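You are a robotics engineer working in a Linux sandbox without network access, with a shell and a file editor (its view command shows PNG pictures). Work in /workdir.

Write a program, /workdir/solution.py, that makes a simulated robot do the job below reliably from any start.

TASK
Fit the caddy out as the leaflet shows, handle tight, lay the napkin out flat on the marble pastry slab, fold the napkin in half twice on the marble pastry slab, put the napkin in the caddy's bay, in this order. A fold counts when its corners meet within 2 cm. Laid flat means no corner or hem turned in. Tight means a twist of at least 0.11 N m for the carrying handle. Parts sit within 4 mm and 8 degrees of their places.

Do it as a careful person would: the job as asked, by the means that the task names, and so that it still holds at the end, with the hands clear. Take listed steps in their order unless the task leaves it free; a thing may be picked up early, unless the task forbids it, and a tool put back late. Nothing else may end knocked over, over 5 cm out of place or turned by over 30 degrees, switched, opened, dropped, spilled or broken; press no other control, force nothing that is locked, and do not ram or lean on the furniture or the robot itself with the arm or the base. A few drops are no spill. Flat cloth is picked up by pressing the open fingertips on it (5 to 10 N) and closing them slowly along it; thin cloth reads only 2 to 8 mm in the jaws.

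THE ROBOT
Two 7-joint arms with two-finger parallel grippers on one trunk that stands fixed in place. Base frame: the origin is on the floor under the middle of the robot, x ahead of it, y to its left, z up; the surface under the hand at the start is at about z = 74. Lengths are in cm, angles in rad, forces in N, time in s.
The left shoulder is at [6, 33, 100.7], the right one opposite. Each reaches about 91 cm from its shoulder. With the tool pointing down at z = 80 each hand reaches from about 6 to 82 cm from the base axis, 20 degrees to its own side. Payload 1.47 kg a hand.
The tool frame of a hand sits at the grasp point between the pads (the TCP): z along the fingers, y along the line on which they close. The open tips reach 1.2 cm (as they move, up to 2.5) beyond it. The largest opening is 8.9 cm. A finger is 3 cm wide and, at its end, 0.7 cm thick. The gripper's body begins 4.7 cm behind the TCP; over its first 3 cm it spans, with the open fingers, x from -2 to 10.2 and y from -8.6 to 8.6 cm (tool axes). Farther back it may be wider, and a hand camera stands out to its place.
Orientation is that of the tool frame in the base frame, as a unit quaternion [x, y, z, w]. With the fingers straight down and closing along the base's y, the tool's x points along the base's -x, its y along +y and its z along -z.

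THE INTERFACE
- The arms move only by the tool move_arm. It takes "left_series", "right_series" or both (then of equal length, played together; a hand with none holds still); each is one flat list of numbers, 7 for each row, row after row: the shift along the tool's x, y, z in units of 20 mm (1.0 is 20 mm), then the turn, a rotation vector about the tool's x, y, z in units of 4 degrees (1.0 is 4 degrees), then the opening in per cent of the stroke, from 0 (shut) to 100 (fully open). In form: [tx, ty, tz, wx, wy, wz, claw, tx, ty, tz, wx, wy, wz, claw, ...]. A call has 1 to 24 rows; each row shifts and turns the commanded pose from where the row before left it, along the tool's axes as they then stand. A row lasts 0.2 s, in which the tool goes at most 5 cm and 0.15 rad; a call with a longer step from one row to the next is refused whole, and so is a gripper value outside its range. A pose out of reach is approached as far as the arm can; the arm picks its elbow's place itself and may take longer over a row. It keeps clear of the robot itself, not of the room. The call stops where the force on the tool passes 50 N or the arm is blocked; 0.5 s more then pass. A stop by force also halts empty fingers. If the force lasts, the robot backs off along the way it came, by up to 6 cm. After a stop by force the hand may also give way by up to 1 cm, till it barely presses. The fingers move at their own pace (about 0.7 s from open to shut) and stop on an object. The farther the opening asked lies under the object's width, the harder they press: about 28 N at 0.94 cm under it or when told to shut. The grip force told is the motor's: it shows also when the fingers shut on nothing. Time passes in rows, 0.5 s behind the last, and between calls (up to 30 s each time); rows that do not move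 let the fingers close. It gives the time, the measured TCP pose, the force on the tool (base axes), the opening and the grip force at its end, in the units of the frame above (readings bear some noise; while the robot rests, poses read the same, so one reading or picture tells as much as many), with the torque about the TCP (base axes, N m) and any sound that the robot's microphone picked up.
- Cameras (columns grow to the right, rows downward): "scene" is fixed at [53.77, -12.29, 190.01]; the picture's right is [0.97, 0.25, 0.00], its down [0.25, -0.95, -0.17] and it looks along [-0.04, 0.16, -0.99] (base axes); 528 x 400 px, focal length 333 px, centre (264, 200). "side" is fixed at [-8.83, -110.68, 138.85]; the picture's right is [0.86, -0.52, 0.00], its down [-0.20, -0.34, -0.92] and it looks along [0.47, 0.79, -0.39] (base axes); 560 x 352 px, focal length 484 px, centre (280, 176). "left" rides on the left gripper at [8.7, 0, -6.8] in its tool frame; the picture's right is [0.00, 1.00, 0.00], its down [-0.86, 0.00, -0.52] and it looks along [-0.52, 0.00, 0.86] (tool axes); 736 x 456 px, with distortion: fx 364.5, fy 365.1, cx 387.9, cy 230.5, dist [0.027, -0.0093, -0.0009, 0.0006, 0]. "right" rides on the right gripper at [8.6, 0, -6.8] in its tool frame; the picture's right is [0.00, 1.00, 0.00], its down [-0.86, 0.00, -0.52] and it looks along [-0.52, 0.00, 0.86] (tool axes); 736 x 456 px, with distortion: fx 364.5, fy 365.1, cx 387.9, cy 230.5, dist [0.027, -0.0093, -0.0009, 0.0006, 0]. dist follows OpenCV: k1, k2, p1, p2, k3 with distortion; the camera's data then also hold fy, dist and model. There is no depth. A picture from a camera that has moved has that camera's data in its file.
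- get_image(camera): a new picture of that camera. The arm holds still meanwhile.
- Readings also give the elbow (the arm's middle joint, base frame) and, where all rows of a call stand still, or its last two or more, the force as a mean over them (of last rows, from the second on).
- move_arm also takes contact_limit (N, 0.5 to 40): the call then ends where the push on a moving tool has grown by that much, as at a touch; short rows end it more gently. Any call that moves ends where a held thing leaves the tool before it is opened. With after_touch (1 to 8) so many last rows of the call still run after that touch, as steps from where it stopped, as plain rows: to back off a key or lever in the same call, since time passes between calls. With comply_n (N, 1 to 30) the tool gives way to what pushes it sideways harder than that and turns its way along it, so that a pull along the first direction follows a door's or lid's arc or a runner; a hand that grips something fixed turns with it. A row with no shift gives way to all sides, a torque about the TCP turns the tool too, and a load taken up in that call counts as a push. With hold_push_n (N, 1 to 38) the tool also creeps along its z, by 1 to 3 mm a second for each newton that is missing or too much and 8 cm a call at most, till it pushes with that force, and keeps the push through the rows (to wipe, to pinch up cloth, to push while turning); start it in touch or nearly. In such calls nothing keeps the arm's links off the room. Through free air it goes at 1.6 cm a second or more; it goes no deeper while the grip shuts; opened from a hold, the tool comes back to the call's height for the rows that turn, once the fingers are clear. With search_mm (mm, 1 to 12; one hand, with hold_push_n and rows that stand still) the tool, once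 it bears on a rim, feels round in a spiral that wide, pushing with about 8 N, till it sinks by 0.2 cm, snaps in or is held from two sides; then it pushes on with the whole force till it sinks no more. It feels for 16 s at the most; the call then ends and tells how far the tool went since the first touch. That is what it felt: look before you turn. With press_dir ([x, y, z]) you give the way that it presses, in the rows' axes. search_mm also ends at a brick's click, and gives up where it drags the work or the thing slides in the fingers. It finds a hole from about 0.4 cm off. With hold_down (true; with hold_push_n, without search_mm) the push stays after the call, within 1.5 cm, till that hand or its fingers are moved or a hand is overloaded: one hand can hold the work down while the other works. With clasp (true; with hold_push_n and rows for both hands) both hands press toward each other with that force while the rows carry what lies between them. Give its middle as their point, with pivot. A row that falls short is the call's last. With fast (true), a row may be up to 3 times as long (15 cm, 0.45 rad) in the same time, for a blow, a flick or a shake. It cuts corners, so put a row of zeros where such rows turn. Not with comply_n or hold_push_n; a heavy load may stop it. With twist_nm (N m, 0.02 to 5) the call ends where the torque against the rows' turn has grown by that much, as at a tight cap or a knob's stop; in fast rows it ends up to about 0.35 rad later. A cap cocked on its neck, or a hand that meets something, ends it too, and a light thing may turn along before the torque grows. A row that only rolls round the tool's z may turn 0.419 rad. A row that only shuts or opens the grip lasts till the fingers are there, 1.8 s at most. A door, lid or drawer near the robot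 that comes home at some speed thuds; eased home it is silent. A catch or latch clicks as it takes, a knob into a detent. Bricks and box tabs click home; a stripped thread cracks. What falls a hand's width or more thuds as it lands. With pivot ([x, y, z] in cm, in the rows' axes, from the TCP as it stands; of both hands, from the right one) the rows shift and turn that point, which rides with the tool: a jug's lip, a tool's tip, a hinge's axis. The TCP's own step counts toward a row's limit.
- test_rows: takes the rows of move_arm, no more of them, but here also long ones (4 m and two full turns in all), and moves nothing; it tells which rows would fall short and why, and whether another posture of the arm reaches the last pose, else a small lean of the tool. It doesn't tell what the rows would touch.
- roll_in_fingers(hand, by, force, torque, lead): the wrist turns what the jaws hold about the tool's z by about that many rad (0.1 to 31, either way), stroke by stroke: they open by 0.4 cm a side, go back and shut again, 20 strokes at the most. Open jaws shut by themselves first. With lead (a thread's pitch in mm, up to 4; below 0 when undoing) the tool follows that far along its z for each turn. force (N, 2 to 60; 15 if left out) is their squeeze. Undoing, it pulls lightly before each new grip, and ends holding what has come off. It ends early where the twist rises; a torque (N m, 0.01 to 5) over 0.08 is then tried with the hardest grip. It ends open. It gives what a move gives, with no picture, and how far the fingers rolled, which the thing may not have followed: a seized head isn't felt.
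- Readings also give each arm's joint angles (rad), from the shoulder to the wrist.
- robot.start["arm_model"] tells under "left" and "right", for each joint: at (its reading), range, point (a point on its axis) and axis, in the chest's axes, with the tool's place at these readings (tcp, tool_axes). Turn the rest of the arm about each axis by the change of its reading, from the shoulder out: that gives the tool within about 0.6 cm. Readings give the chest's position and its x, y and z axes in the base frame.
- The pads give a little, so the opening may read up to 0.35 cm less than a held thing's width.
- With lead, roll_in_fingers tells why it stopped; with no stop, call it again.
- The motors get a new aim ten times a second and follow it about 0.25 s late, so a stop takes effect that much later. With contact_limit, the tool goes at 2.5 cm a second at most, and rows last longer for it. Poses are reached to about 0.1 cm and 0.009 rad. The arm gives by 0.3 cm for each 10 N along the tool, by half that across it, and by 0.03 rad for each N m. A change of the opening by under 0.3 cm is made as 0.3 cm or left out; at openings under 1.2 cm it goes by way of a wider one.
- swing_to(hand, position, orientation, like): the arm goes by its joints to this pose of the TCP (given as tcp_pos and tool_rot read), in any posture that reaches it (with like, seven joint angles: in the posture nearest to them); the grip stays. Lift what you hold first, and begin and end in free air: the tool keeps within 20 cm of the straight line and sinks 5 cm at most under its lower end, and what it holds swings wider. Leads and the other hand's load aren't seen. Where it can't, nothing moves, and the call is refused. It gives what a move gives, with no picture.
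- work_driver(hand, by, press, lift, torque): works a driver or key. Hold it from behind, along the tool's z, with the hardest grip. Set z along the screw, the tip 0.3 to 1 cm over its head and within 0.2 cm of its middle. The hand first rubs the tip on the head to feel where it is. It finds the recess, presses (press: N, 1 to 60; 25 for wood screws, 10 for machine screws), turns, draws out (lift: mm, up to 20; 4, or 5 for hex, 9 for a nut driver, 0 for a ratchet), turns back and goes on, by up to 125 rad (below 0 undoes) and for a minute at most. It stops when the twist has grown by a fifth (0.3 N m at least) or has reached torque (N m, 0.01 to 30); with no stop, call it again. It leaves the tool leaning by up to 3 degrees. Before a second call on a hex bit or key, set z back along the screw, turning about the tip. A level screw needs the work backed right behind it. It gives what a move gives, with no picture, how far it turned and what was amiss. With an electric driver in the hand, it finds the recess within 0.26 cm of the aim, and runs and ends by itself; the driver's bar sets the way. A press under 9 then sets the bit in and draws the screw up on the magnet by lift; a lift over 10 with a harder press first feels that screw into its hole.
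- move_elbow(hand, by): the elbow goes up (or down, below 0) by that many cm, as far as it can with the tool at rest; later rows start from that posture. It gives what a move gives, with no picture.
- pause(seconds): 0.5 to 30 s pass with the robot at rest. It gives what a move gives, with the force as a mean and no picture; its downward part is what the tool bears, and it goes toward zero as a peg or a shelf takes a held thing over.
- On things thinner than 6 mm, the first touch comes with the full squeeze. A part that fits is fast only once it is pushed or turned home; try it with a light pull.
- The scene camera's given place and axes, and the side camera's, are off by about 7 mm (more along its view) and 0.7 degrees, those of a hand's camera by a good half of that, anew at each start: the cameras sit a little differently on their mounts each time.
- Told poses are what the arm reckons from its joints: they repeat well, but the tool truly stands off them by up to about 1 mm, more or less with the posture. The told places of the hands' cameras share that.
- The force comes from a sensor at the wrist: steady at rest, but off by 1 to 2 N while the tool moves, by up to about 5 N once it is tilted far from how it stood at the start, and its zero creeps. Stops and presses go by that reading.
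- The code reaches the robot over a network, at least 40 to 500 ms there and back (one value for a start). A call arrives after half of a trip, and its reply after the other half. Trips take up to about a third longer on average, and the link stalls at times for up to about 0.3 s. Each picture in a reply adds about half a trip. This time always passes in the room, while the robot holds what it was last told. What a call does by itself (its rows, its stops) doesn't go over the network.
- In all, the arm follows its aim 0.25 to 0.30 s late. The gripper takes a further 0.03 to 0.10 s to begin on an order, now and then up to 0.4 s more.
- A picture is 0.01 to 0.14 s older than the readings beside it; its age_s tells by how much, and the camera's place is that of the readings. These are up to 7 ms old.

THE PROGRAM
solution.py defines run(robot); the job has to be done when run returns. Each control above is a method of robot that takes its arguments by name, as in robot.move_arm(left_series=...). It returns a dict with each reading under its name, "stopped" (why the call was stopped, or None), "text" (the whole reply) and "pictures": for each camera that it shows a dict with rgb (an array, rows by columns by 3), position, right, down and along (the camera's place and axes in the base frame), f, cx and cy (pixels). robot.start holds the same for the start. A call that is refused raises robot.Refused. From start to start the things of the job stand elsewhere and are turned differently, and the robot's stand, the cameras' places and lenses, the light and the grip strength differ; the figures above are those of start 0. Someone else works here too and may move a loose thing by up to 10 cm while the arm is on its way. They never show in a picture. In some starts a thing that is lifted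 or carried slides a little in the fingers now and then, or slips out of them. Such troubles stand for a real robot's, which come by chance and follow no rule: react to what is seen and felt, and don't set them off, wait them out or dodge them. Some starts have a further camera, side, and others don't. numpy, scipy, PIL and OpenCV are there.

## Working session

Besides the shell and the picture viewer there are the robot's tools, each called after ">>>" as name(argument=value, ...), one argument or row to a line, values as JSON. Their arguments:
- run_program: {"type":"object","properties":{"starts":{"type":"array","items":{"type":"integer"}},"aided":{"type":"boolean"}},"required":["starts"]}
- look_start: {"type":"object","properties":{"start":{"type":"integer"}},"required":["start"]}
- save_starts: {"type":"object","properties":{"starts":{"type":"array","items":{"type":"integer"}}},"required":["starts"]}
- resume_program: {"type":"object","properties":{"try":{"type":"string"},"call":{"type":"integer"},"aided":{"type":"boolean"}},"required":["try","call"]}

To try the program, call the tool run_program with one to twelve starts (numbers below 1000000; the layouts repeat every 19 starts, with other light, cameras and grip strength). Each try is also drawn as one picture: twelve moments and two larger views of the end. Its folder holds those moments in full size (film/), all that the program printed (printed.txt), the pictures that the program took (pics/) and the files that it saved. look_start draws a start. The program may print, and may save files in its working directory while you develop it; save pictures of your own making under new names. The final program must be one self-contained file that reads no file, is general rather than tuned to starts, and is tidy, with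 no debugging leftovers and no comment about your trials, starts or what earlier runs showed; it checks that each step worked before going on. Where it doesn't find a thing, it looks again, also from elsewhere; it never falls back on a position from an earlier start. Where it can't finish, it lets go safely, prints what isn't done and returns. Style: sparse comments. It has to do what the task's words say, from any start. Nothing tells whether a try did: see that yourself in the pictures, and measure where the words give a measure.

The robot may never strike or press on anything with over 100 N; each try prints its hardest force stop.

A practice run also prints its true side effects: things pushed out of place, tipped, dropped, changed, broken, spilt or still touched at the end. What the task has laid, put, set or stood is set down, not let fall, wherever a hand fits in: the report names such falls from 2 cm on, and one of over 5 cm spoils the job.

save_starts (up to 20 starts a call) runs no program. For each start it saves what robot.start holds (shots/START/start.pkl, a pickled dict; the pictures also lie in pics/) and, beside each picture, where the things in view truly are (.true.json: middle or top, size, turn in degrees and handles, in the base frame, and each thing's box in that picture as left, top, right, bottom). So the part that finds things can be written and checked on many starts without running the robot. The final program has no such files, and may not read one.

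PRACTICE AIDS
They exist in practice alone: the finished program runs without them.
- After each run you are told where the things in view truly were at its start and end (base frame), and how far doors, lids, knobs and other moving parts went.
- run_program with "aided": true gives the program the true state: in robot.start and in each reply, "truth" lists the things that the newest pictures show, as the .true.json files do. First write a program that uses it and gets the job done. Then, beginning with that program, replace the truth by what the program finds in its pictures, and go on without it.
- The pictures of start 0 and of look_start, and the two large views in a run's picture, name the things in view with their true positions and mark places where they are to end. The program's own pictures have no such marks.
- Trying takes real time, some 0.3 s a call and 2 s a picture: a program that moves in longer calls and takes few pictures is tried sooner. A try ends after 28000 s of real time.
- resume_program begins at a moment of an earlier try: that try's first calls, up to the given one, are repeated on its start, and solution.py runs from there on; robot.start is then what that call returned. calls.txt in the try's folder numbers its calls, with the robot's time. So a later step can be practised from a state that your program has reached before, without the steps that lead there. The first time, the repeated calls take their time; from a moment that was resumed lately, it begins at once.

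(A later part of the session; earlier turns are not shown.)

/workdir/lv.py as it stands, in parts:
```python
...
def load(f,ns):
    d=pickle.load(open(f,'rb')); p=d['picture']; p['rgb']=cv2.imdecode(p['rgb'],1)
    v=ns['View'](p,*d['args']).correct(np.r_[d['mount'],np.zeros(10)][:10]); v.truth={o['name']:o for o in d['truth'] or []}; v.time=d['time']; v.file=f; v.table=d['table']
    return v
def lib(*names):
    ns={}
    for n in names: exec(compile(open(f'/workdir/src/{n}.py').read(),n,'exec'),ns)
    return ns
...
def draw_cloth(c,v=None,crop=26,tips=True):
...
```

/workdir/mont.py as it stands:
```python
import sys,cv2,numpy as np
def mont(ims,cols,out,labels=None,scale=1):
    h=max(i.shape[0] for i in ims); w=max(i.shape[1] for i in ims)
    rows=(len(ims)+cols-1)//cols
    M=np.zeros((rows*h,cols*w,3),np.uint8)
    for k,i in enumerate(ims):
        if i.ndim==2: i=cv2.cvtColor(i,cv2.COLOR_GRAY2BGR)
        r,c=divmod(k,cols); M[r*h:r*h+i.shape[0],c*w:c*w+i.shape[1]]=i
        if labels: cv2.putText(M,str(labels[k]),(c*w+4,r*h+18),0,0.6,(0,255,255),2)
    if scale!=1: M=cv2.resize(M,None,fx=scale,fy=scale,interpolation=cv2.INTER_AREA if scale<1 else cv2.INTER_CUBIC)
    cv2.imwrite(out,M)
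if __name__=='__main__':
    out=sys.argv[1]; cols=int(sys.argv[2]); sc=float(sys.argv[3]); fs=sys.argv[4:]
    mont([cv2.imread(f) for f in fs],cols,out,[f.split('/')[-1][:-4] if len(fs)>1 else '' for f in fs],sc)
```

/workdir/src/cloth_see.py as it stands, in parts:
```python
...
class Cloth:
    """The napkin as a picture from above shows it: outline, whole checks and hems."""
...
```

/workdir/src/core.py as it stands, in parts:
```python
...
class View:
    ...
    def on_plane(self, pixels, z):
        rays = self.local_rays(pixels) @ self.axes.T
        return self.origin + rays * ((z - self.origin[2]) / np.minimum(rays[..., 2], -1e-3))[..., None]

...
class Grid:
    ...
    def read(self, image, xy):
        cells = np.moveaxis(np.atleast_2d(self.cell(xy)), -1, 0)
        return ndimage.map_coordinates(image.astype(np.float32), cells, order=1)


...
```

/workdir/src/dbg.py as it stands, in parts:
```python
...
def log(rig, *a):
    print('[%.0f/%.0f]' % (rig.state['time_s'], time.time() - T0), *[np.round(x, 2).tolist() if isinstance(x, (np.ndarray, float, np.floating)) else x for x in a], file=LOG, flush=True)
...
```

```bash
cd /workdir && for s in 0 2 3 9 15; do echo == $s; cut -c1-210 runs/007_start$s/log.txt; done
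cat > cl.py <<'E'
from lv import *
import re
ns=lib('core','cloth_see'); globals().update(ns)
run=sys.argv[1]; ims=[];lab=[]; N=int(sys.argv[2])
for s in sys.argv[3:]:
    idx=[int(m) for m in re.findall(r'LOOK (\d+)',open(f'runs/{run}_start{s}/log.txt').read())]
    for j in range(N):
        if j>=len(idx): ims.append(np.zeros((10,10,3),np.uint8)); lab.append(''); continue
        v=load(glob.glob(f'runs/{run}_start{s}/view_{idx[j]:03d}*')[0],ns); c=Cloth(v,v.on_plane((388,170),74)[:2],v.table+.2); ims.append(draw_cloth(c,v,24)); lab.append(f'{s}/{idx[j]}')
mont(ims,N,'v/a.png',lab,min(1,1700/(384*N)))
E
python3 cl.py 007 6 0 2 3 9 15
```

```text
== 0
[40/72] survey [49.5, -20.0] 73.56 ({'left': 1119, 'right': 1168}, np.float64(0.21443270251012336)) [-10.02, -0.37, 5.36, -0.04, 0.09, -0.1, -0.13, -48.04, -23.1, -0.04] [0.11, -5.61, 12.78, -0.01, 0.06, -0.08,
[55/96] LOOK 10 open 0.31 checks 1 hems []
[55/98]  lay 1 [57.42, -36.11] -80 [0.0, 0.0] ['right'] [0] [0.36, -19.21] 300 1.94
[74/188] pinch right [0.23, -0.01, 0.79] 0.76 [-1.01, 0.03, 7.13]
[81/255] hang [0.2] [0.28853880295248907]
[86/308] laid [0.2] [0.9874171409235104]
[88/325] release B
[93/334] LOOK 11 open 0.44 checks 13 hems [(12, [0.0, 0.0])]
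[93/336]  lay 1 [33.66, -6.56] 132 [0.0, 0.0] ['right'] [0] [10.21, 12.36] 30 1.75
[107/384] pinch right [0.1, 0.04, 0.79] 0.24 [-0.49, -1.05, 7.01]
[114/436] hang [0.2] [0.2006838908928931]
[119/475] laid [0.2] [1.0209678566017462]
[126/510] release B
[136/529] LOOK 14 open 0.49 checks 19 hems [(16, [0.0, 0.0])]
[136/529]  lay 2 [30.45, -26.85] -113 [0.0, 6.51] ['right', 'left'] [0, 0] [-17.36, 0.39] 195 0.26
[153/594] pinch right [0.05, 0.07, 1.02] 0.72 [0.62, 0.59, 7.37] left [0.27, -0.26, 1.0] 0.84 [0.44, 1.06, 7.57]
[154/602]   ! stopped in row 4 (left hand): the held thing left the tool; the commanded pose is now the measured one
[156/608] hang [0.16, 0.0] [39.307400632805276, 48.44378732300834]
[170/643] LOOK 17 open 0.5 checks 19 hems [(17, [0.0, 0.0])]
[170/645]  lay 1 [27.53, -29.26] -146 [0.0, 0.0] ['right'] [3.141592653589793] [0.36, -19.21] 300 1.96
[189/710] pinch right [0.13, 0.07, 0.6] 0.24 [-0.15, 0.02, 7.19]
[196/744] hang [0.24] [0.1798554137446352]
[201/776] laid [0.24] [0.8898103559448363]
[204/784] release B
[209/790] LOOK 18 open 0.38 checks 8 hems [(12, [0.0, 0.0])]
[209/792]  lay 1 [24.89, -13.07] 131 [0.0, 0.0] ['right'] [0] [10.21, 12.36] 30 1.91
[222/825] pinch right [-0.04, 0.02, 0.65] 0.2 [-0.93, -0.63, 7.47]
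[229/852] hang [0.2] [0.2618054657469143]
[234/877] laid [0.2] [1.1712533739025663]
[237/886] release B
[246/899] LOOK 21 open 0.3 checks 10 hems []
== 2
[40/71] survey [44.5, -19.5] 74.07 ({'left': 1015, 'right': 1114}, np.float64(0.09386011781009529)) [0.29, 1.25, 6.67, 0.02, -0.05, -0.02, 0.0, -1.62, -11.58, -0.0] [1.35, 0.67, -0.42, -0.02, -0.04, -0.05, 0.06
[55/100] LOOK 10 open 0.26 checks 0 hems []
[55/102]  lay 1 [68.03, -18.15] 83 [0.0, 0.0] ['right'] [0] [-4.16, 18.08] 75 1.97
[72/195] pinch right [0.22, 0.07, 0.18] 0.72 [0.04, 0.21, 7.03]
[79/257] hang [0.24] [0.3060535167030756]
[84/310] laid [0.24] [0.7058862605617137]
[87/335] release B
[91/345] LOOK 11 open 0.35 checks 9 hems []
[91/347]  lay 1 [29.7, -32.25] -101 [0.0, 0.0] ['right'] [0] [0.36, -19.21] 300 1.9
[105/401] pinch right [0.06, 0.08, 0.09] 0.19 [-0.64, -0.13, 7.01]
[111/450] hang [0.19] [0.14414457352913262]
[116/497] laid [0.19] [0.9442165793526003]
[119/508] release B
[124/517] LOOK 12 open 0.34 checks 5 hems []
[124/519]  lay 1 [44.82, -38.17] -56 [0.0, 0.0] ['right'] [0] [0.36, -19.21] 300 1.65
[137/563] pinch right [0.04, -0.02, -0.04] 0.19 [-1.83, 0.28, 7.53]
[143/602] hang [0.19] [0.3032147214060244]
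[148/639] laid [0.19] [0.7267519380203383]
[151/648] release B
[156/657] LOOK 13 open 0.33 checks 10 hems []
[156/658]  lay 1 [44.05, -38.71] -82 [0.0, 0.0] ['right'] [0] [0.36, -19.21] 300 1.63
[170/692] pinch right [-0.07, 0.0, -0.04] 0.19 [-1.83, 0.69, 7.29]
[176/733] hang [0.19] [0.04690423962667452]
[181/769] laid [0.19] [0.6652759046363329]
[184/775] release B
[188/783] LOOK 14 open 0.29 checks 8 hems []
[188/785]  lay 1 [43.26, -36.12] -58 [0.0, 0.0] ['right'] [0] [0.36, -19.21] 300 1.79
[202/825] pinch right [0.01, -0.02, -0.02] 0.29 [-1.21, 0.41, 7.29]
[208/855] hang [0.29] [0.17930480494728868]
[214/881] laid [0.29] [0.8650282902021698]
[216/889] release B
[221/896] LOOK 15 open 0.35 checks 16 hems [(12, [0.0, 0.0])]
== 3
[37/66]   ! left hand out of reach, approached as far as the arm can: row 12 (row 12: the arm is stretched; short by 0.5 cm and 0.035 rad)
[42/78] survey [54.5, -27.0] 73.68 ({'left': 993, 'right': 1070}, np.float64(0.37993777473428736)) [-2.74, 1.22, 11.27, -0.06, -0.01, -0.23, 0.27, -53.09, 63.03, 0.11] [0.27, -12.44, -8.88, -0.14, 0.06, -0.23, 
[55/104] LOOK 10 open 0.26 checks 0 hems []
[55/107]  lay 1 [77.48, -33.91] -24 [0.0, 0.0] ['right'] [0] [15.08, -4.84] 345 3.67
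[72/188] pinch right [0.2, 0.01, 0.65] 0.0 [-0.35, 0.48, 6.98]
[79/206] LOOK 11 open 0.28 checks 1 hems []
[79/208]  lay 1 [78.96, -33.44] -10 [0.0, 0.0] ['right'] [0] [15.08, -4.84] 345 1.74
[91/250] pinch right [0.24, -0.1, 0.8] 0.17 [-0.67, -1.14, 7.0]
[97/299] hang [0.17] [0.5466638665233994]
[103/340] laid [0.17] [0.8635015939271248]
[106/353] release B
[113/368] LOOK 13 open 0.39 checks 5 hems []
[113/370]  lay 1 [35.21, -24.7] -173 [0.0, 0.0] ['right'] [3.141592653589793] [3.36, 10.21] 60 2.03
[124/414] pinch right [0.15, 0.1, 0.52] 0.17 [-0.88, -0.98, 7.31]
[132/455] hang [0.17] [0.15313107794228575]
[137/493] laid [0.17] [0.7646159538322445]
[139/505] release B
[144/514] LOOK 14 open 0.4 checks 11 hems []
[144/515]  lay 1 [57.31, -19.24] 75 [0.0, 0.0] ['right'] [0] [3.36, 10.21] 60 1.64
[157/557] pinch right [0.17, -0.02, 0.55] 0.29 [0.2, -0.72, 7.12]
[163/598] hang [0.24] [0.362100824397839]
[168/631] laid [0.24] [0.7742155571073103]
[171/641] release B
[175/650] LOOK 15 open 0.45 checks 16 hems []
[175/652]  lay 1 [43.18, -47.87] -104 [0.0, 0.0] ['right'] [0] [7.23, -19.23] 315 1.72
[187/679] pinch right [0.1, 0.02, 0.53] 0.17 [-1.22, 0.0, 7.0]
[194/707] hang [0.17] [0.1514099165402064]
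[199/736] laid [0.17] [0.7344328614091776]
[201/746] release B
[205/754] LOOK 16 open 0.5 checks 15 hems []
== 9
[42/79] survey [43.0, -23.5] 74.14 ({'left': 1186, 'right': 1249}, np.float64(0.10245720267189995)) [0.54, 6.28, -10.02, -0.02, -0.04, 0.07, 0.01, 13.58, -15.09, 0.01] [-6.74, -0.8, -10.42, -0.03, -0.0, 0.04, 0
[57/107] LOOK 10 open 0.27 checks 1 hems []
[57/109]  lay 1 [70.5, -18.69] 82 [0.0, 0.0] ['right'] [3.141592653589793] [3.36, 10.21] 60 1.61
[74/190] pinch right [0.27, 0.15, 0.28] 0.39 [-0.3, 0.53, 7.35]
[82/257] hang [0.28] [0.25101783183963533]
[87/313] laid [0.28] [0.8920308271826879]
[89/326] release B
[95/336] LOOK 11 open 0.31 checks 4 hems [(11, [0.0, 0.0])]
[95/338]  lay 1 [36.44, -40.93] -90 [0.0, 0.0] ['right'] [0] [7.23, -19.23] 315 1.56
[108/385] pinch right [0.11, 0.07, 0.06] 0.21 [-1.35, -0.17, 7.49]
[114/439] hang [0.21] [0.1091292673059366]
[119/490] laid [0.21] [0.7232621305869701]
[122/506] release B
[126/514] LOOK 12 open 0.34 checks 10 hems [(7, [0.5, 0.0]), (12, [0.0, 0.5])]
[126/516]  lay 1 [22.14, -19.13] 135 [0.0, 0.0] ['right'] [0] [3.36, 10.21] 60 2.83
[141/555] pinch right [0.16, 0.02, 0.01] 0.21 [-0.77, -0.77, 7.17]
[148/598] hang [0.21] [0.20184463335233443]
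[153/633] laid [0.21] [0.7028471286655209]
[156/642] release B
[160/650] LOOK 13 open 0.38 checks 5 hems [(13, [0.0, 0.0])]
[160/651]  lay 1 [35.14, -49.43] -110 [0.0, 0.0] ['right'] [0] [7.23, -19.23] 315 1.5
[173/691] pinch right [0.11, 0.02, 0.05] 0.21 [-0.54, -0.01, 7.29]
[180/726] hang [0.21] [0.10825483767817136]
[185/761] laid [0.21] [0.779155359205558]
[187/770] release B
[192/776] LOOK 14 open 0.39 checks 18 hems [(14, [0.0, 1.0]), (11, [1.0, 0.0])]
[192/776]  lay 2 [31.04, -15.21] 95 [0.0, 5.54] ['right', 'left'] [3.141592653589793, 3.141592653589793] [-14.05, 10.49] 105 0.65
[204/807]   ! stops so far: 1, the hardest at 50 N
[204/807]   ! stopped in row 5 (right hand): the force on the tool passed its limit at 50 N (the readings are from after the stop); the commanded pose is now the measured one
[204/807] pinch right [0.02, -0.09, 0.44] 1.2 [-1.91, -2.82, 7.73] left [0.01, 0.05, 0.45] 1.31 [0.15, 3.17, 8.48]
[207/820]   ! right hand out of reach, approached as far as the arm can: row 2 (row 2: the arm would meet the robot's body; short by 0.8 cm and 0.0 rad)
[207/820]   ! stops so far: 1, the hardest at 50 N
[209/825]   ! stops so far: 1, the hardest at 50 N
[209/825] hang [0.21, 0.23] [45.929357321702966, 41.2183540663143]
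[210/829]   ! right hand out of reach, approached as far as the arm can: row 1 (row 1: the arm would meet the robot's body; short by 4.4 cm and 0.017 rad)
[210/829]   ! stops so far: 1, the hardest at 50 N
[211/835]   ! stops so far: 2, the hardest at 50 N
[211/835]   ! stopped in row 4 (right hand): the force on the tool passed its limit at 50 N (the readings are from after the stop); the commanded pose is now the measured one
[211/835] laid [0.21, 0.28] [2.399850142867191, 8.119230260896558]
[214/845]   ! stops so far: 2, the hardest at 50 N
[214/845] release D
[218/850]   ! stops so far: 2, the hardest at 50 N
[220/851]   ! stops so far: 2, the hardest at 50 N
[220/853] LOOK 15 open 0.42 checks 17 hems []
== 15
[35/55]   ! left hand out of reach, approached as far as the arm can: row 13 (row 13: the arm is stretched; short by 1.6 cm and 0.122 rad)
[40/67] survey [59.5, -24.5] 73.98 ({'left': 1084, 'right': 1149}, np.float64(0.12357782127756423)) [-4.17, 3.48, 6.47, 0.08, 0.0, -0.13, -0.04, -30.5, -8.78, 0.05] [-3.34, -0.02, -5.94, 0.0, 0.06, -0.17, 0.01,
[55/95] LOOK 10 open 0.27 checks 2 hems []
[55/101]  lay 1 [66.39, -29.31] 139 [0.0, 0.0] ['right'] [0] [10.21, 12.36] 30 5.49
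[77/217] pinch right [0.17, 0.11, 0.54] 0.86 [-0.43, -0.04, 7.23]
[84/305] hang [0.27] [0.37831977400283684]
[89/369] laid [0.31] [1.1948236854055083]
[91/391] release B
[99/406] LOOK 12 open 0.32 checks 14 hems [(18, [0.0, 1.0]), (14, [1.0, 0.0])]
[99/407]  lay 2 [55.62, -24.85] -113 [0.0, 5.56] ['right', 'left'] [0, 0] [-17.61, 1.31] 195 0.79
[118/499] pinch right [0.07, 0.18, 0.88] 0.23 [0.24, 1.2, 7.83] left [0.24, -0.21, 0.63] 0.2 [-1.77, -0.27, 6.89]
[125/565] hang [0.23, 0.2] [0.5982324571161391, 0.6929138312250869]
[130/605] laid [0.23, 0.2] [1.1815471902992862, 0.7510741926551543]
[134/628] release C
[139/638] LOOK 13 open 0.47 checks 13 hems [(19, [0.0, 0.5]), (15, [0.5, 0.0]), (25, [0.0, 0.0])]
[139/639]  lay 2 [54.66, -15.32] 97 [0.0, 10.94] ['right', 'left'] [3.141592653589793, 3.141592653589793] [-22.0, -0.44] 180 1.07
[156/709] pinch right [0.23, 0.16, 0.49] 0.16 [-0.21, 1.11, 7.11] left [0.31, -0.0, 0.7] 0.74 [-0.82, -0.01, 7.12]
[164/748] hang [0.16, 0.2] [0.3196402209313031, 0.7042496349805366]
[168/769] laid [0.16, 0.2] [0.927577729689954, 1.3027087818575755]
[172/786] release A
[178/796] LOOK 14 open 0.86 checks 47 hems [(20, [0.0, 1.0]), (24, [1.0, 0.0]), (28, [1.0, 0.0]), (24, [0.0, 1.0]), (31, [1.0, 1.0])]
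[178/797]  lay 2 [63.49, -27.11] 4 [0.0, 13.5] ['left', 'right'] [3.141592653589793, 0] [12.55, 3.36] 15 0.47
[190/827] pinch left [-0.02, -0.36, 0.71] 0.16 [-1.3, 0.34, 7.41] right [0.18, -0.05, 0.16] 0.2 [-1.95, -0.11, 7.3]
[196/847] hang [0.16, 0.2] [0.5902200309115954, 0.3558850695322912]
[201/867] laid [0.16, 0.2] [0.8082626231289093, 0.9729022354471856]
[204/880] release A
[209/888] LOOK 15 open 0.93 checks 56 hems [(31, [0.0, 1.0]), (32, [1.0, 1.0]), (32, [1.0, 0.0])]
[209/888]  lay 2 [45.36, -26.42] -166 [0.0, 13.5] ['right', 'left'] [0, 0] [-16.0, 0.0] 180 0.51
[226/932] pinch right [0.15, 0.0, 0.17] 0.23 [-0.03, 0.24, 7.06] left [-0.05, -0.2, 0.16] 0.16 [-0.88, -0.23, 7.09]
[232/957] hang [0.23, 0.16] [0.7364128720885533, 0.5515515848342241]
[237/982] laid [0.23, 0.16] [0.7861820114247579, 0.7051939713284964]
[240/989] release D
[248/1005] LOOK 17 open 0.96 checks 59 hems [(32, [1.0, 1.0]), (31, [1.0, 1.0]), (31, [1.0, 1.0]), (32, [1.0, 1.0])]
```

View /workdir/v/a.png

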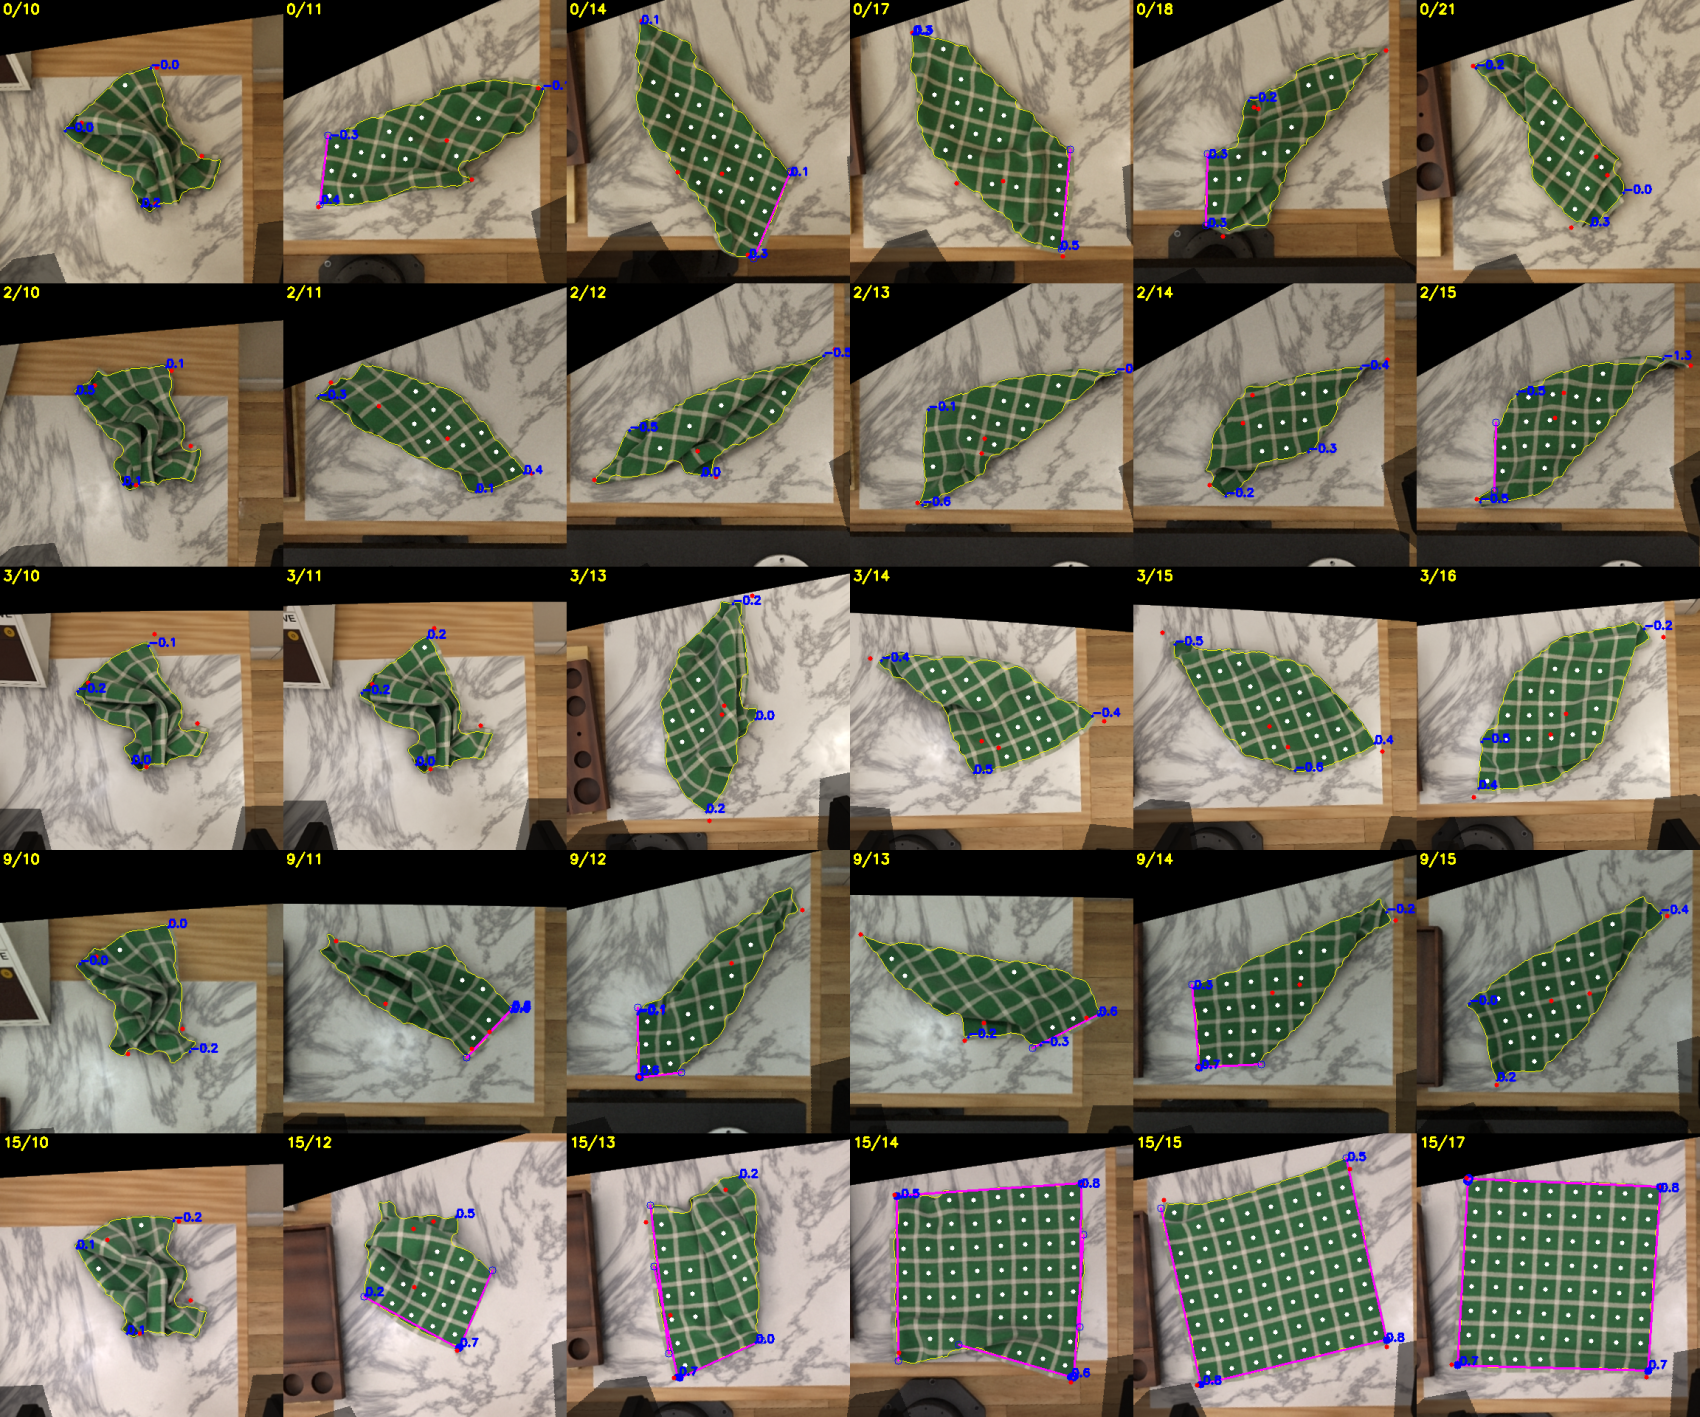

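```bash
cd /workdir && for s in 8 10 11 16; do echo == $s; grep -v "so far" runs/007_start$s/log.txt | grep -v "release B\|laid \[0...\] \|hang \[0...\] "| cut -c1-190; done; for s in 5 13 17; do grep survey runs/007_start$s/log.txt | cut -c1-150; done; python3 cl.py 007 6 8 10 11 16
```

```text
== 8
[41/67]   ! left hand out of reach, approached as far as the arm can: row 14 (row 14: the arm is stretched; short by 0.8 cm and 0.07 rad)
[47/79] survey [54.5, -24.5] 74.12 ({'left': 1221, 'right': 1297}, np.float64(0.10296619489668046)) [5.97, 2.7, -12.41, -0.02, -0.03, 0.02, 0.07, 5.68, 0.71, -0.0] [-0.05, 1.88, -9.23, 0.02,
[62/109] LOOK 10 open 0.31 checks 6 hems [(16, [1.0, 0.0]), (10, [0.0, 1.0]), (11, [1.0, 0.0]), (14, [0.0, 1.0])]
[62/114]  lay 1 [67.28, -24.28] 153 [0.0, 0.0] ['right'] [0] [10.21, 15.36] 30 4.33
[80/220] pinch right [0.33, 0.17, 0.43] 0.39 [0.94, 0.78, 7.34]
[104/425] LOOK 12 open 0.28 checks 11 hems [(18, [0.0, 1.0]), (11, [1.0, 0.0])]
[104/425]  lay 2 [48.89, -16.25] 171 [0.0, 7.33] ['right', 'left'] [3.141592653589793, 3.141592653589793] [-12.17, 19.0] 90 0.87
[116/486] pinch right [0.18, 0.25, 0.31] 0.21 [-0.47, 0.12, 6.99] left [0.3, -0.17, 0.16] 0.21 [0.98, -0.12, 7.33]
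[124/545] hang [0.21, 0.21] [0.28819250573815647, 0.5402332205274201]
[128/580] laid [0.21, 0.21] [1.0179943765836965, 1.0730875670474873]
[137/603] LOOK 13 open 0.51 checks 22 hems [(21, [1.0, 0.0]), (16, [0.0, 1.0]), (19, [0.0, 1.0]), (5, [1.0, 0.0]), (8, [0.0, 1.0]), (14, [1.0, 0.0])]
[137/604]  lay 2 [35.08, -14.75] 180 [0.0, 9.0] ['right', 'left'] [0, 0] [-13.51, -2.6] 210 0.55
[155/671] pinch right [0.22, 0.09, 0.17] 0.47 [0.57, -0.79, 7.2] left [0.16, -0.11, 0.01] 0.21 [0.48, 0.25, 7.11]
[161/710] hang [0.21, 0.21] [0.40705529715859085, 0.6323369991602493]
[166/738] laid [0.21, 0.21] [1.0856233989361954, 0.7784674785454578]
[169/748] release D
[175/757] LOOK 14 open 0.65 checks 31 hems [(27, [0.0, 1.0]), (4, [1.0, 0.0]), (31, [1.0, 1.0]), (28, [1.0, 0.0]), (16, [0.0, 1.0]), (11, [0.0, 1.0]), (4, [1.0, 0.0])]
[175/757]  lay 2 [48.28, -14.11] 113 [0.0, 13.5] ['right', 'left'] [3.141592653589793, 0] [-16.0, 3.0] 180 0.75
[193/808] pinch right [0.21, 0.08, -0.0] 0.0 [-0.02, 0.24, 6.9] left [0.08, -0.13, 0.03] 0.21 [-0.68, 0.13, 7.07]
[204/831] LOOK 15 open 0.67 checks 31 hems [(19, [0.5, 0.0]), (31, [1.0, 0.5]), (15, [0.0, 1.0]), (9, [0.0, 0.0])]
[204/832]  lay 2 [48.66, -12.92] 114 [0.0, 13.5] ['right', 'left'] [3.141592653589793, 3.141592653589793] [-16.0, 3.0] 180 0.73
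[219/871] pinch right [0.13, 0.11, 0.01] 0.21 [-0.45, -0.01, 7.15] left [0.35, 0.01, 0.5] 0.21 [-1.06, 1.15, 7.35]
[226/899] hang [0.21, 0.21] [0.30567514778859517, 0.6294316245342353]
[230/917] laid [0.21, 0.21] [0.863045648907681, 0.8693923876150397]
[233/925] release D
[238/933] LOOK 16 open 0.9 checks 51 hems [(31, [1.0, 1.0]), (31, [1.0, 1.0]), (17, [0.0, 1.0]), (24, [1.0, 0.0])]
== 10
[38/69]   ! left hand out of reach, approached as far as the arm can: row 13 (row 13: the arm is stretched; short by 0.5 cm and 0.035 rad)
[43/80] survey [49.5, -29.5] 74.26 ({'left': 997, 'right': 1009}, np.float64(0.23299382037822625)) [7.44, -2.61, -7.91, -0.02, -0.08, 0.11, 0.15, 26.56, -11.4, -0.02] [-0.21, 4.38, 4.12, -0.
[56/104] LOOK 10 open 0.27 checks 1 hems []
[56/106]  lay 1 [67.16, -41.33] -49 [0.0, 0.0] ['right'] [0] [4.23, -19.23] 315 1.88
[72/173] pinch right [0.15, -0.1, -0.18] 0.0 [-0.48, -0.37, 7.04]
[79/193] LOOK 11 open 0.27 checks 2 hems []
[79/196]  lay 1 [68.64, -41.85] -44 [0.0, 0.0] ['right'] [0] [4.23, -19.23] 315 3.51
[92/232] pinch right [0.23, -0.11, -0.13] 0.2 [-1.25, -0.45, 6.93]
[100/290] hang [0.2] [0.13848828393028306]
[106/333] laid [0.2] [0.7585944358492254]
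[113/353] LOOK 12 open 0.52 checks 25 hems [(16, [0.0, 1.0]), (13, [1.0, 0.0])]
[113/357]  lay 1 [23.44, -22.64] 140 [0.0, 0.0] ['right'] [0] [10.21, 9.36] 30 4.22
[130/407] pinch right [0.07, -0.02, -0.13] 0.16 [-1.48, -0.41, 7.4]
[140/473]   ! stopped in row 9 (right hand): the held thing left the tool; the commanded pose is now the measured one
== 11
[41/73]   ! left hand out of reach, approached as far as the arm can: row 12 (row 12: the arm is stretched; short by 0.6 cm and 0.052 rad)
[46/85] survey [54.5, -29.5] 74.19 ({'left': 945, 'right': 985}, np.float64(0.15596116982112562)) [2.06, 3.26, -4.76, -0.0, -0.07, 0.0, 0.14, 10.59, -11.11, 0.04] [0.32, -1.65, -0.24, -0.07,
[62/114] LOOK 10 open 0.26 checks 1 hems []
[62/116]  lay 1 [72.91, -40.66] -67 [0.0, 0.0] ['right'] [0] [0.36, -16.21] 300 1.83
[75/165] pinch right [0.12, -0.15, -0.09] 0.0 [-1.04, -0.55, 6.95]
[83/194] LOOK 11 open 0.27 checks 1 hems []
[83/196]  lay 1 [73.75, -41.14] -59 [0.0, 0.0] ['right'] [0] [0.36, -16.21] 300 1.76
[95/238] pinch right [0.12, -0.01, -0.04] 0.2 [-1.13, -0.58, 7.34]
[102/294] hang [0.2] [0.2668992523866976]
[108/335] laid [0.2] [0.7354753728005201]
[115/354] LOOK 12 open 0.48 checks 23 hems [(17, [1.0, 0.0]), (14, [0.0, 1.0])]
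[115/354]  lay 2 [33.21, -18.77] 168 [0.0, 6.79] ['right', 'left'] [0, 0] [-17.61, -0.68] 210 0.42
[131/428] pinch right [0.29, 0.12, 0.29] 0.2 [0.07, -0.66, 7.23] left [0.03, -0.27, 0.28] 0.16 [-0.89, 0.57, 7.11]
[138/476] hang [0.2, 0.16] [0.5249548434460297, 0.5833934849128648]
[143/513] laid [0.2, 0.16] [0.8738569509955396, 1.1417454652732295]
== 16
[39/60]   ! left hand out of reach, approached as far as the arm can: row 14 (row 14: the arm is stretched; short by 1.3 cm and 0.105 rad)
[45/73] survey [44.5, -29.5] 73.9 ({'left': 1123, 'right': 1158}, np.float64(0.2736912890996308)) [-0.81, 5.79, 2.17, 0.03, 0.07, -0.13, -0.08, -21.31, 23.88, 0.02] [1.65, -1.82, -7.54, -0.0
[58/101] LOOK 10 open 0.29 checks 2 hems []
[58/104]  lay 1 [72.39, -38.34] -26 [0.0, 0.0] ['right'] [0] [10.21, -6.36] 330 1.99
[77/180] pinch right [0.2, 0.05, 0.16] 0.0 [-0.43, 0.33, 7.05]
[84/202] LOOK 11 open 0.32 checks 4 hems []
[84/204]  lay 1 [65.02, -26.42] 97 [0.0, 0.0] ['right'] [0] [0.36, 19.21] 60 1.86
[98/258] pinch right [0.19, 0.05, 0.4] 0.19 [0.15, 0.25, 7.1]
[117/390] LOOK 12 open 0.39 checks 10 hems [(15, [0.0, 0.0])]
[117/390]  lay 2 [28.79, -39.07] -161 [0.0, 5.95] ['right', 'left'] [0, 0] [-15.03, 0.04] 210 0.35
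[131/457] pinch right [0.12, 0.0, 0.59] 0.73 [-1.27, -0.29, 7.58] left [0.06, -0.51, 0.81] 0.84 [-1.16, -0.22, 7.41]
[138/522] hang [0.19, 0.19] [0.3725156942934258, 0.4503709944883089]
[142/560] laid [0.24, 0.19] [1.0720210793042024, 1.043881281535431]
[149/593] release C
[155/603] LOOK 13 open 0.56 checks 16 hems [(16, [0.0, 0.0]), (19, [0.0, 1.0]), (7, [1.0, 0.0])]
[155/604]  lay 2 [45.62, -23.54] -54 [0.0, 7.96] ['left', 'right'] [3.141592653589793, 3.141592653589793] [8.49, 11.3] 30 0.29
[174/677] pinch left [-0.01, -0.06, 0.36] 0.68 [-0.87, 0.82, 7.09] right [0.17, 0.05, 0.38] 0.19 [-0.46, -0.44, 7.17]
[181/722] hang [0.16, 0.19] [0.6674121678689561, 0.3296206742623909]
[186/747] laid [0.16, 0.19] [0.9048643046994729, 0.8346358539945234]
[190/768] release C
[195/777] LOOK 14 open 0.63 checks 20 hems [(17, [0.0, 1.0]), (12, [1.0, 0.0])]
[195/777]  lay 2 [33.24, -17.44] 121 [0.0, 7.22] ['right', 'left'] [3.141592653589793, 3.141592653589793] [-12.28, 19.0] 90 0.62
[210/819] pinch right [0.14, -0.0, 0.55] 0.19 [0.59, -1.08, 7.73] left [0.12, -0.2, 0.55] 0.19 [0.33, -0.76, 7.17]
[210/823]   ! right hand out of reach, approached as far as the arm can: row 1 (row 1: the arm would meet the robot's body; short by 0.9 cm and 0.017 rad)
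[212/828] hang [0.19, 0.19] [39.1670042740573, 42.87883612596124]
[213/833]   ! right hand out of reach, approached as far as the arm can: row 1 (row 1: joint 4 at its end (1 is at the shoulder); short by 3.7 cm and 0.087 rad)
[215/843]   ! stopped in row 4 (right hand): the force on the tool passed its limit at 68 N (the readings are from after the stop); the commanded pose is now the measured one
[215/843] laid [0.19, 0.19] [8.047241475473916, 5.689285889356193]
[221/866] release C
[227/874] LOOK 15 open 0.66 checks 18 hems []
[40/69] survey [59.5, -19.5] 73.81 ({'left': 1165, 'right': 1211}, np.float64(0.27013059912923154)) [-6.13, -0.71, 1.96, 0.02, 0.02, -0.18, -0.1, -35.
[42/73] survey [44.5, -19.5] 73.95 ({'left': 1138, 'right': 1185}, np.float64(0.3252741630802234)) [-2.24, -4.06, -15.94, -0.1, 0.09, 0.01, 0.22, 2.86
[45/77] survey [44.0, -14.5] 74.25 ({'left': 1115, 'right': 1229}, np.float64(0.22917110333332857)) [2.01, -4.43, -1.0, -0.07, -0.01, 0.13, 0.24, 27.7
```

View /workdir/v/a.png

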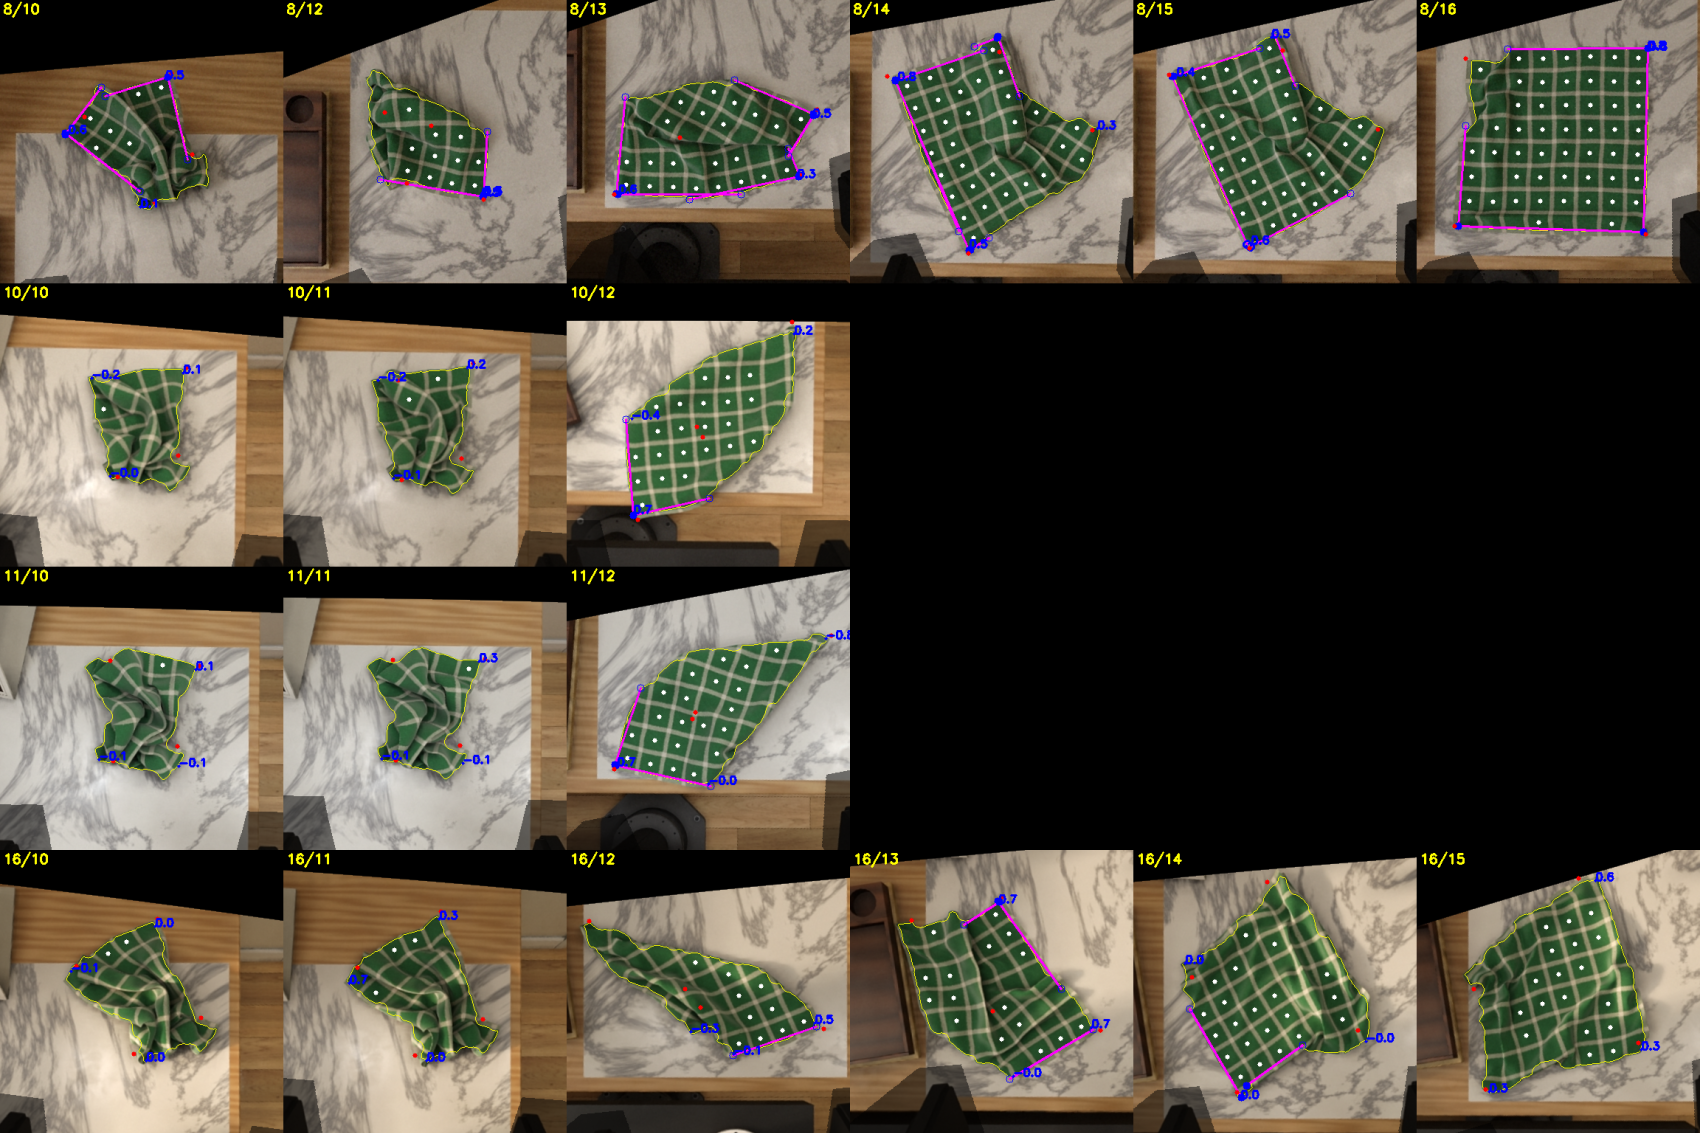

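```bash
cd /workdir && ls runs/007_start16/film runs/007_start9/film; tail -12 runs/007_start9/calls.txt | cut -c1-200; tail -5 runs/007_start11/log.txt; ls runs/007_start11 | tail -12
```

```text
runs/007_start16/film:
00_0s.png
01_14s.png
02_29s.png
03_45s.png
04_65s.png
05_83s.png
06_105s.png
07_123s.png
08_147s.png
09_174s.png
10_202s.png
11_227s.png

runs/007_start9/film:
00_0s.png
01_8s.png
02_27s.png
03_38s.png
04_63s.png
05_80s.png
06_101s.png
07_114s.png
08_146s.png
09_166s.png
10_198s.png
11_220s.png
76 197.8 s move_arm
77 199.6 s move_arm
78 201.6 s move_arm
79 203.9 s move_arm
80 207.2 s move_arm
81 208.8 s pause
82 209.7 s move_arm
83 211.0 s move_arm
84 213.9 s move_arm
85 218.4 s move_arm
86 219.5 s pause
87 219.7 s get_image
[115/354]  lay 2 [33.21, -18.77] 168 [0.0, 6.79] ['right', 'left'] [0, 0] [-17.61, -0.68] 210 0.42
[131/428] pinch right [0.29, 0.12, 0.29] 0.2 [0.07, -0.66, 7.23] left [0.03, -0.27, 0.28] 0.16 [-0.89, 0.57, 7.11]
[138/476] hang [0.2, 0.16] [0.5249548434460297, 0.5833934849128648]
[143/513] laid [0.2, 0.16] [0.8738569509955396, 1.1417454652732295]
[146/526] release B
view_009_right.pkl
view_010_right.pkl
view_011_right.pkl
view_012_right.pkl
view_013_right.pkl
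view_014_right.pkl
view_015_right.pkl
view_016_right.pkl
view_017_right.pkl
view_018_right.pkl
view_019_right.pkl
view_020_right.pkl
```

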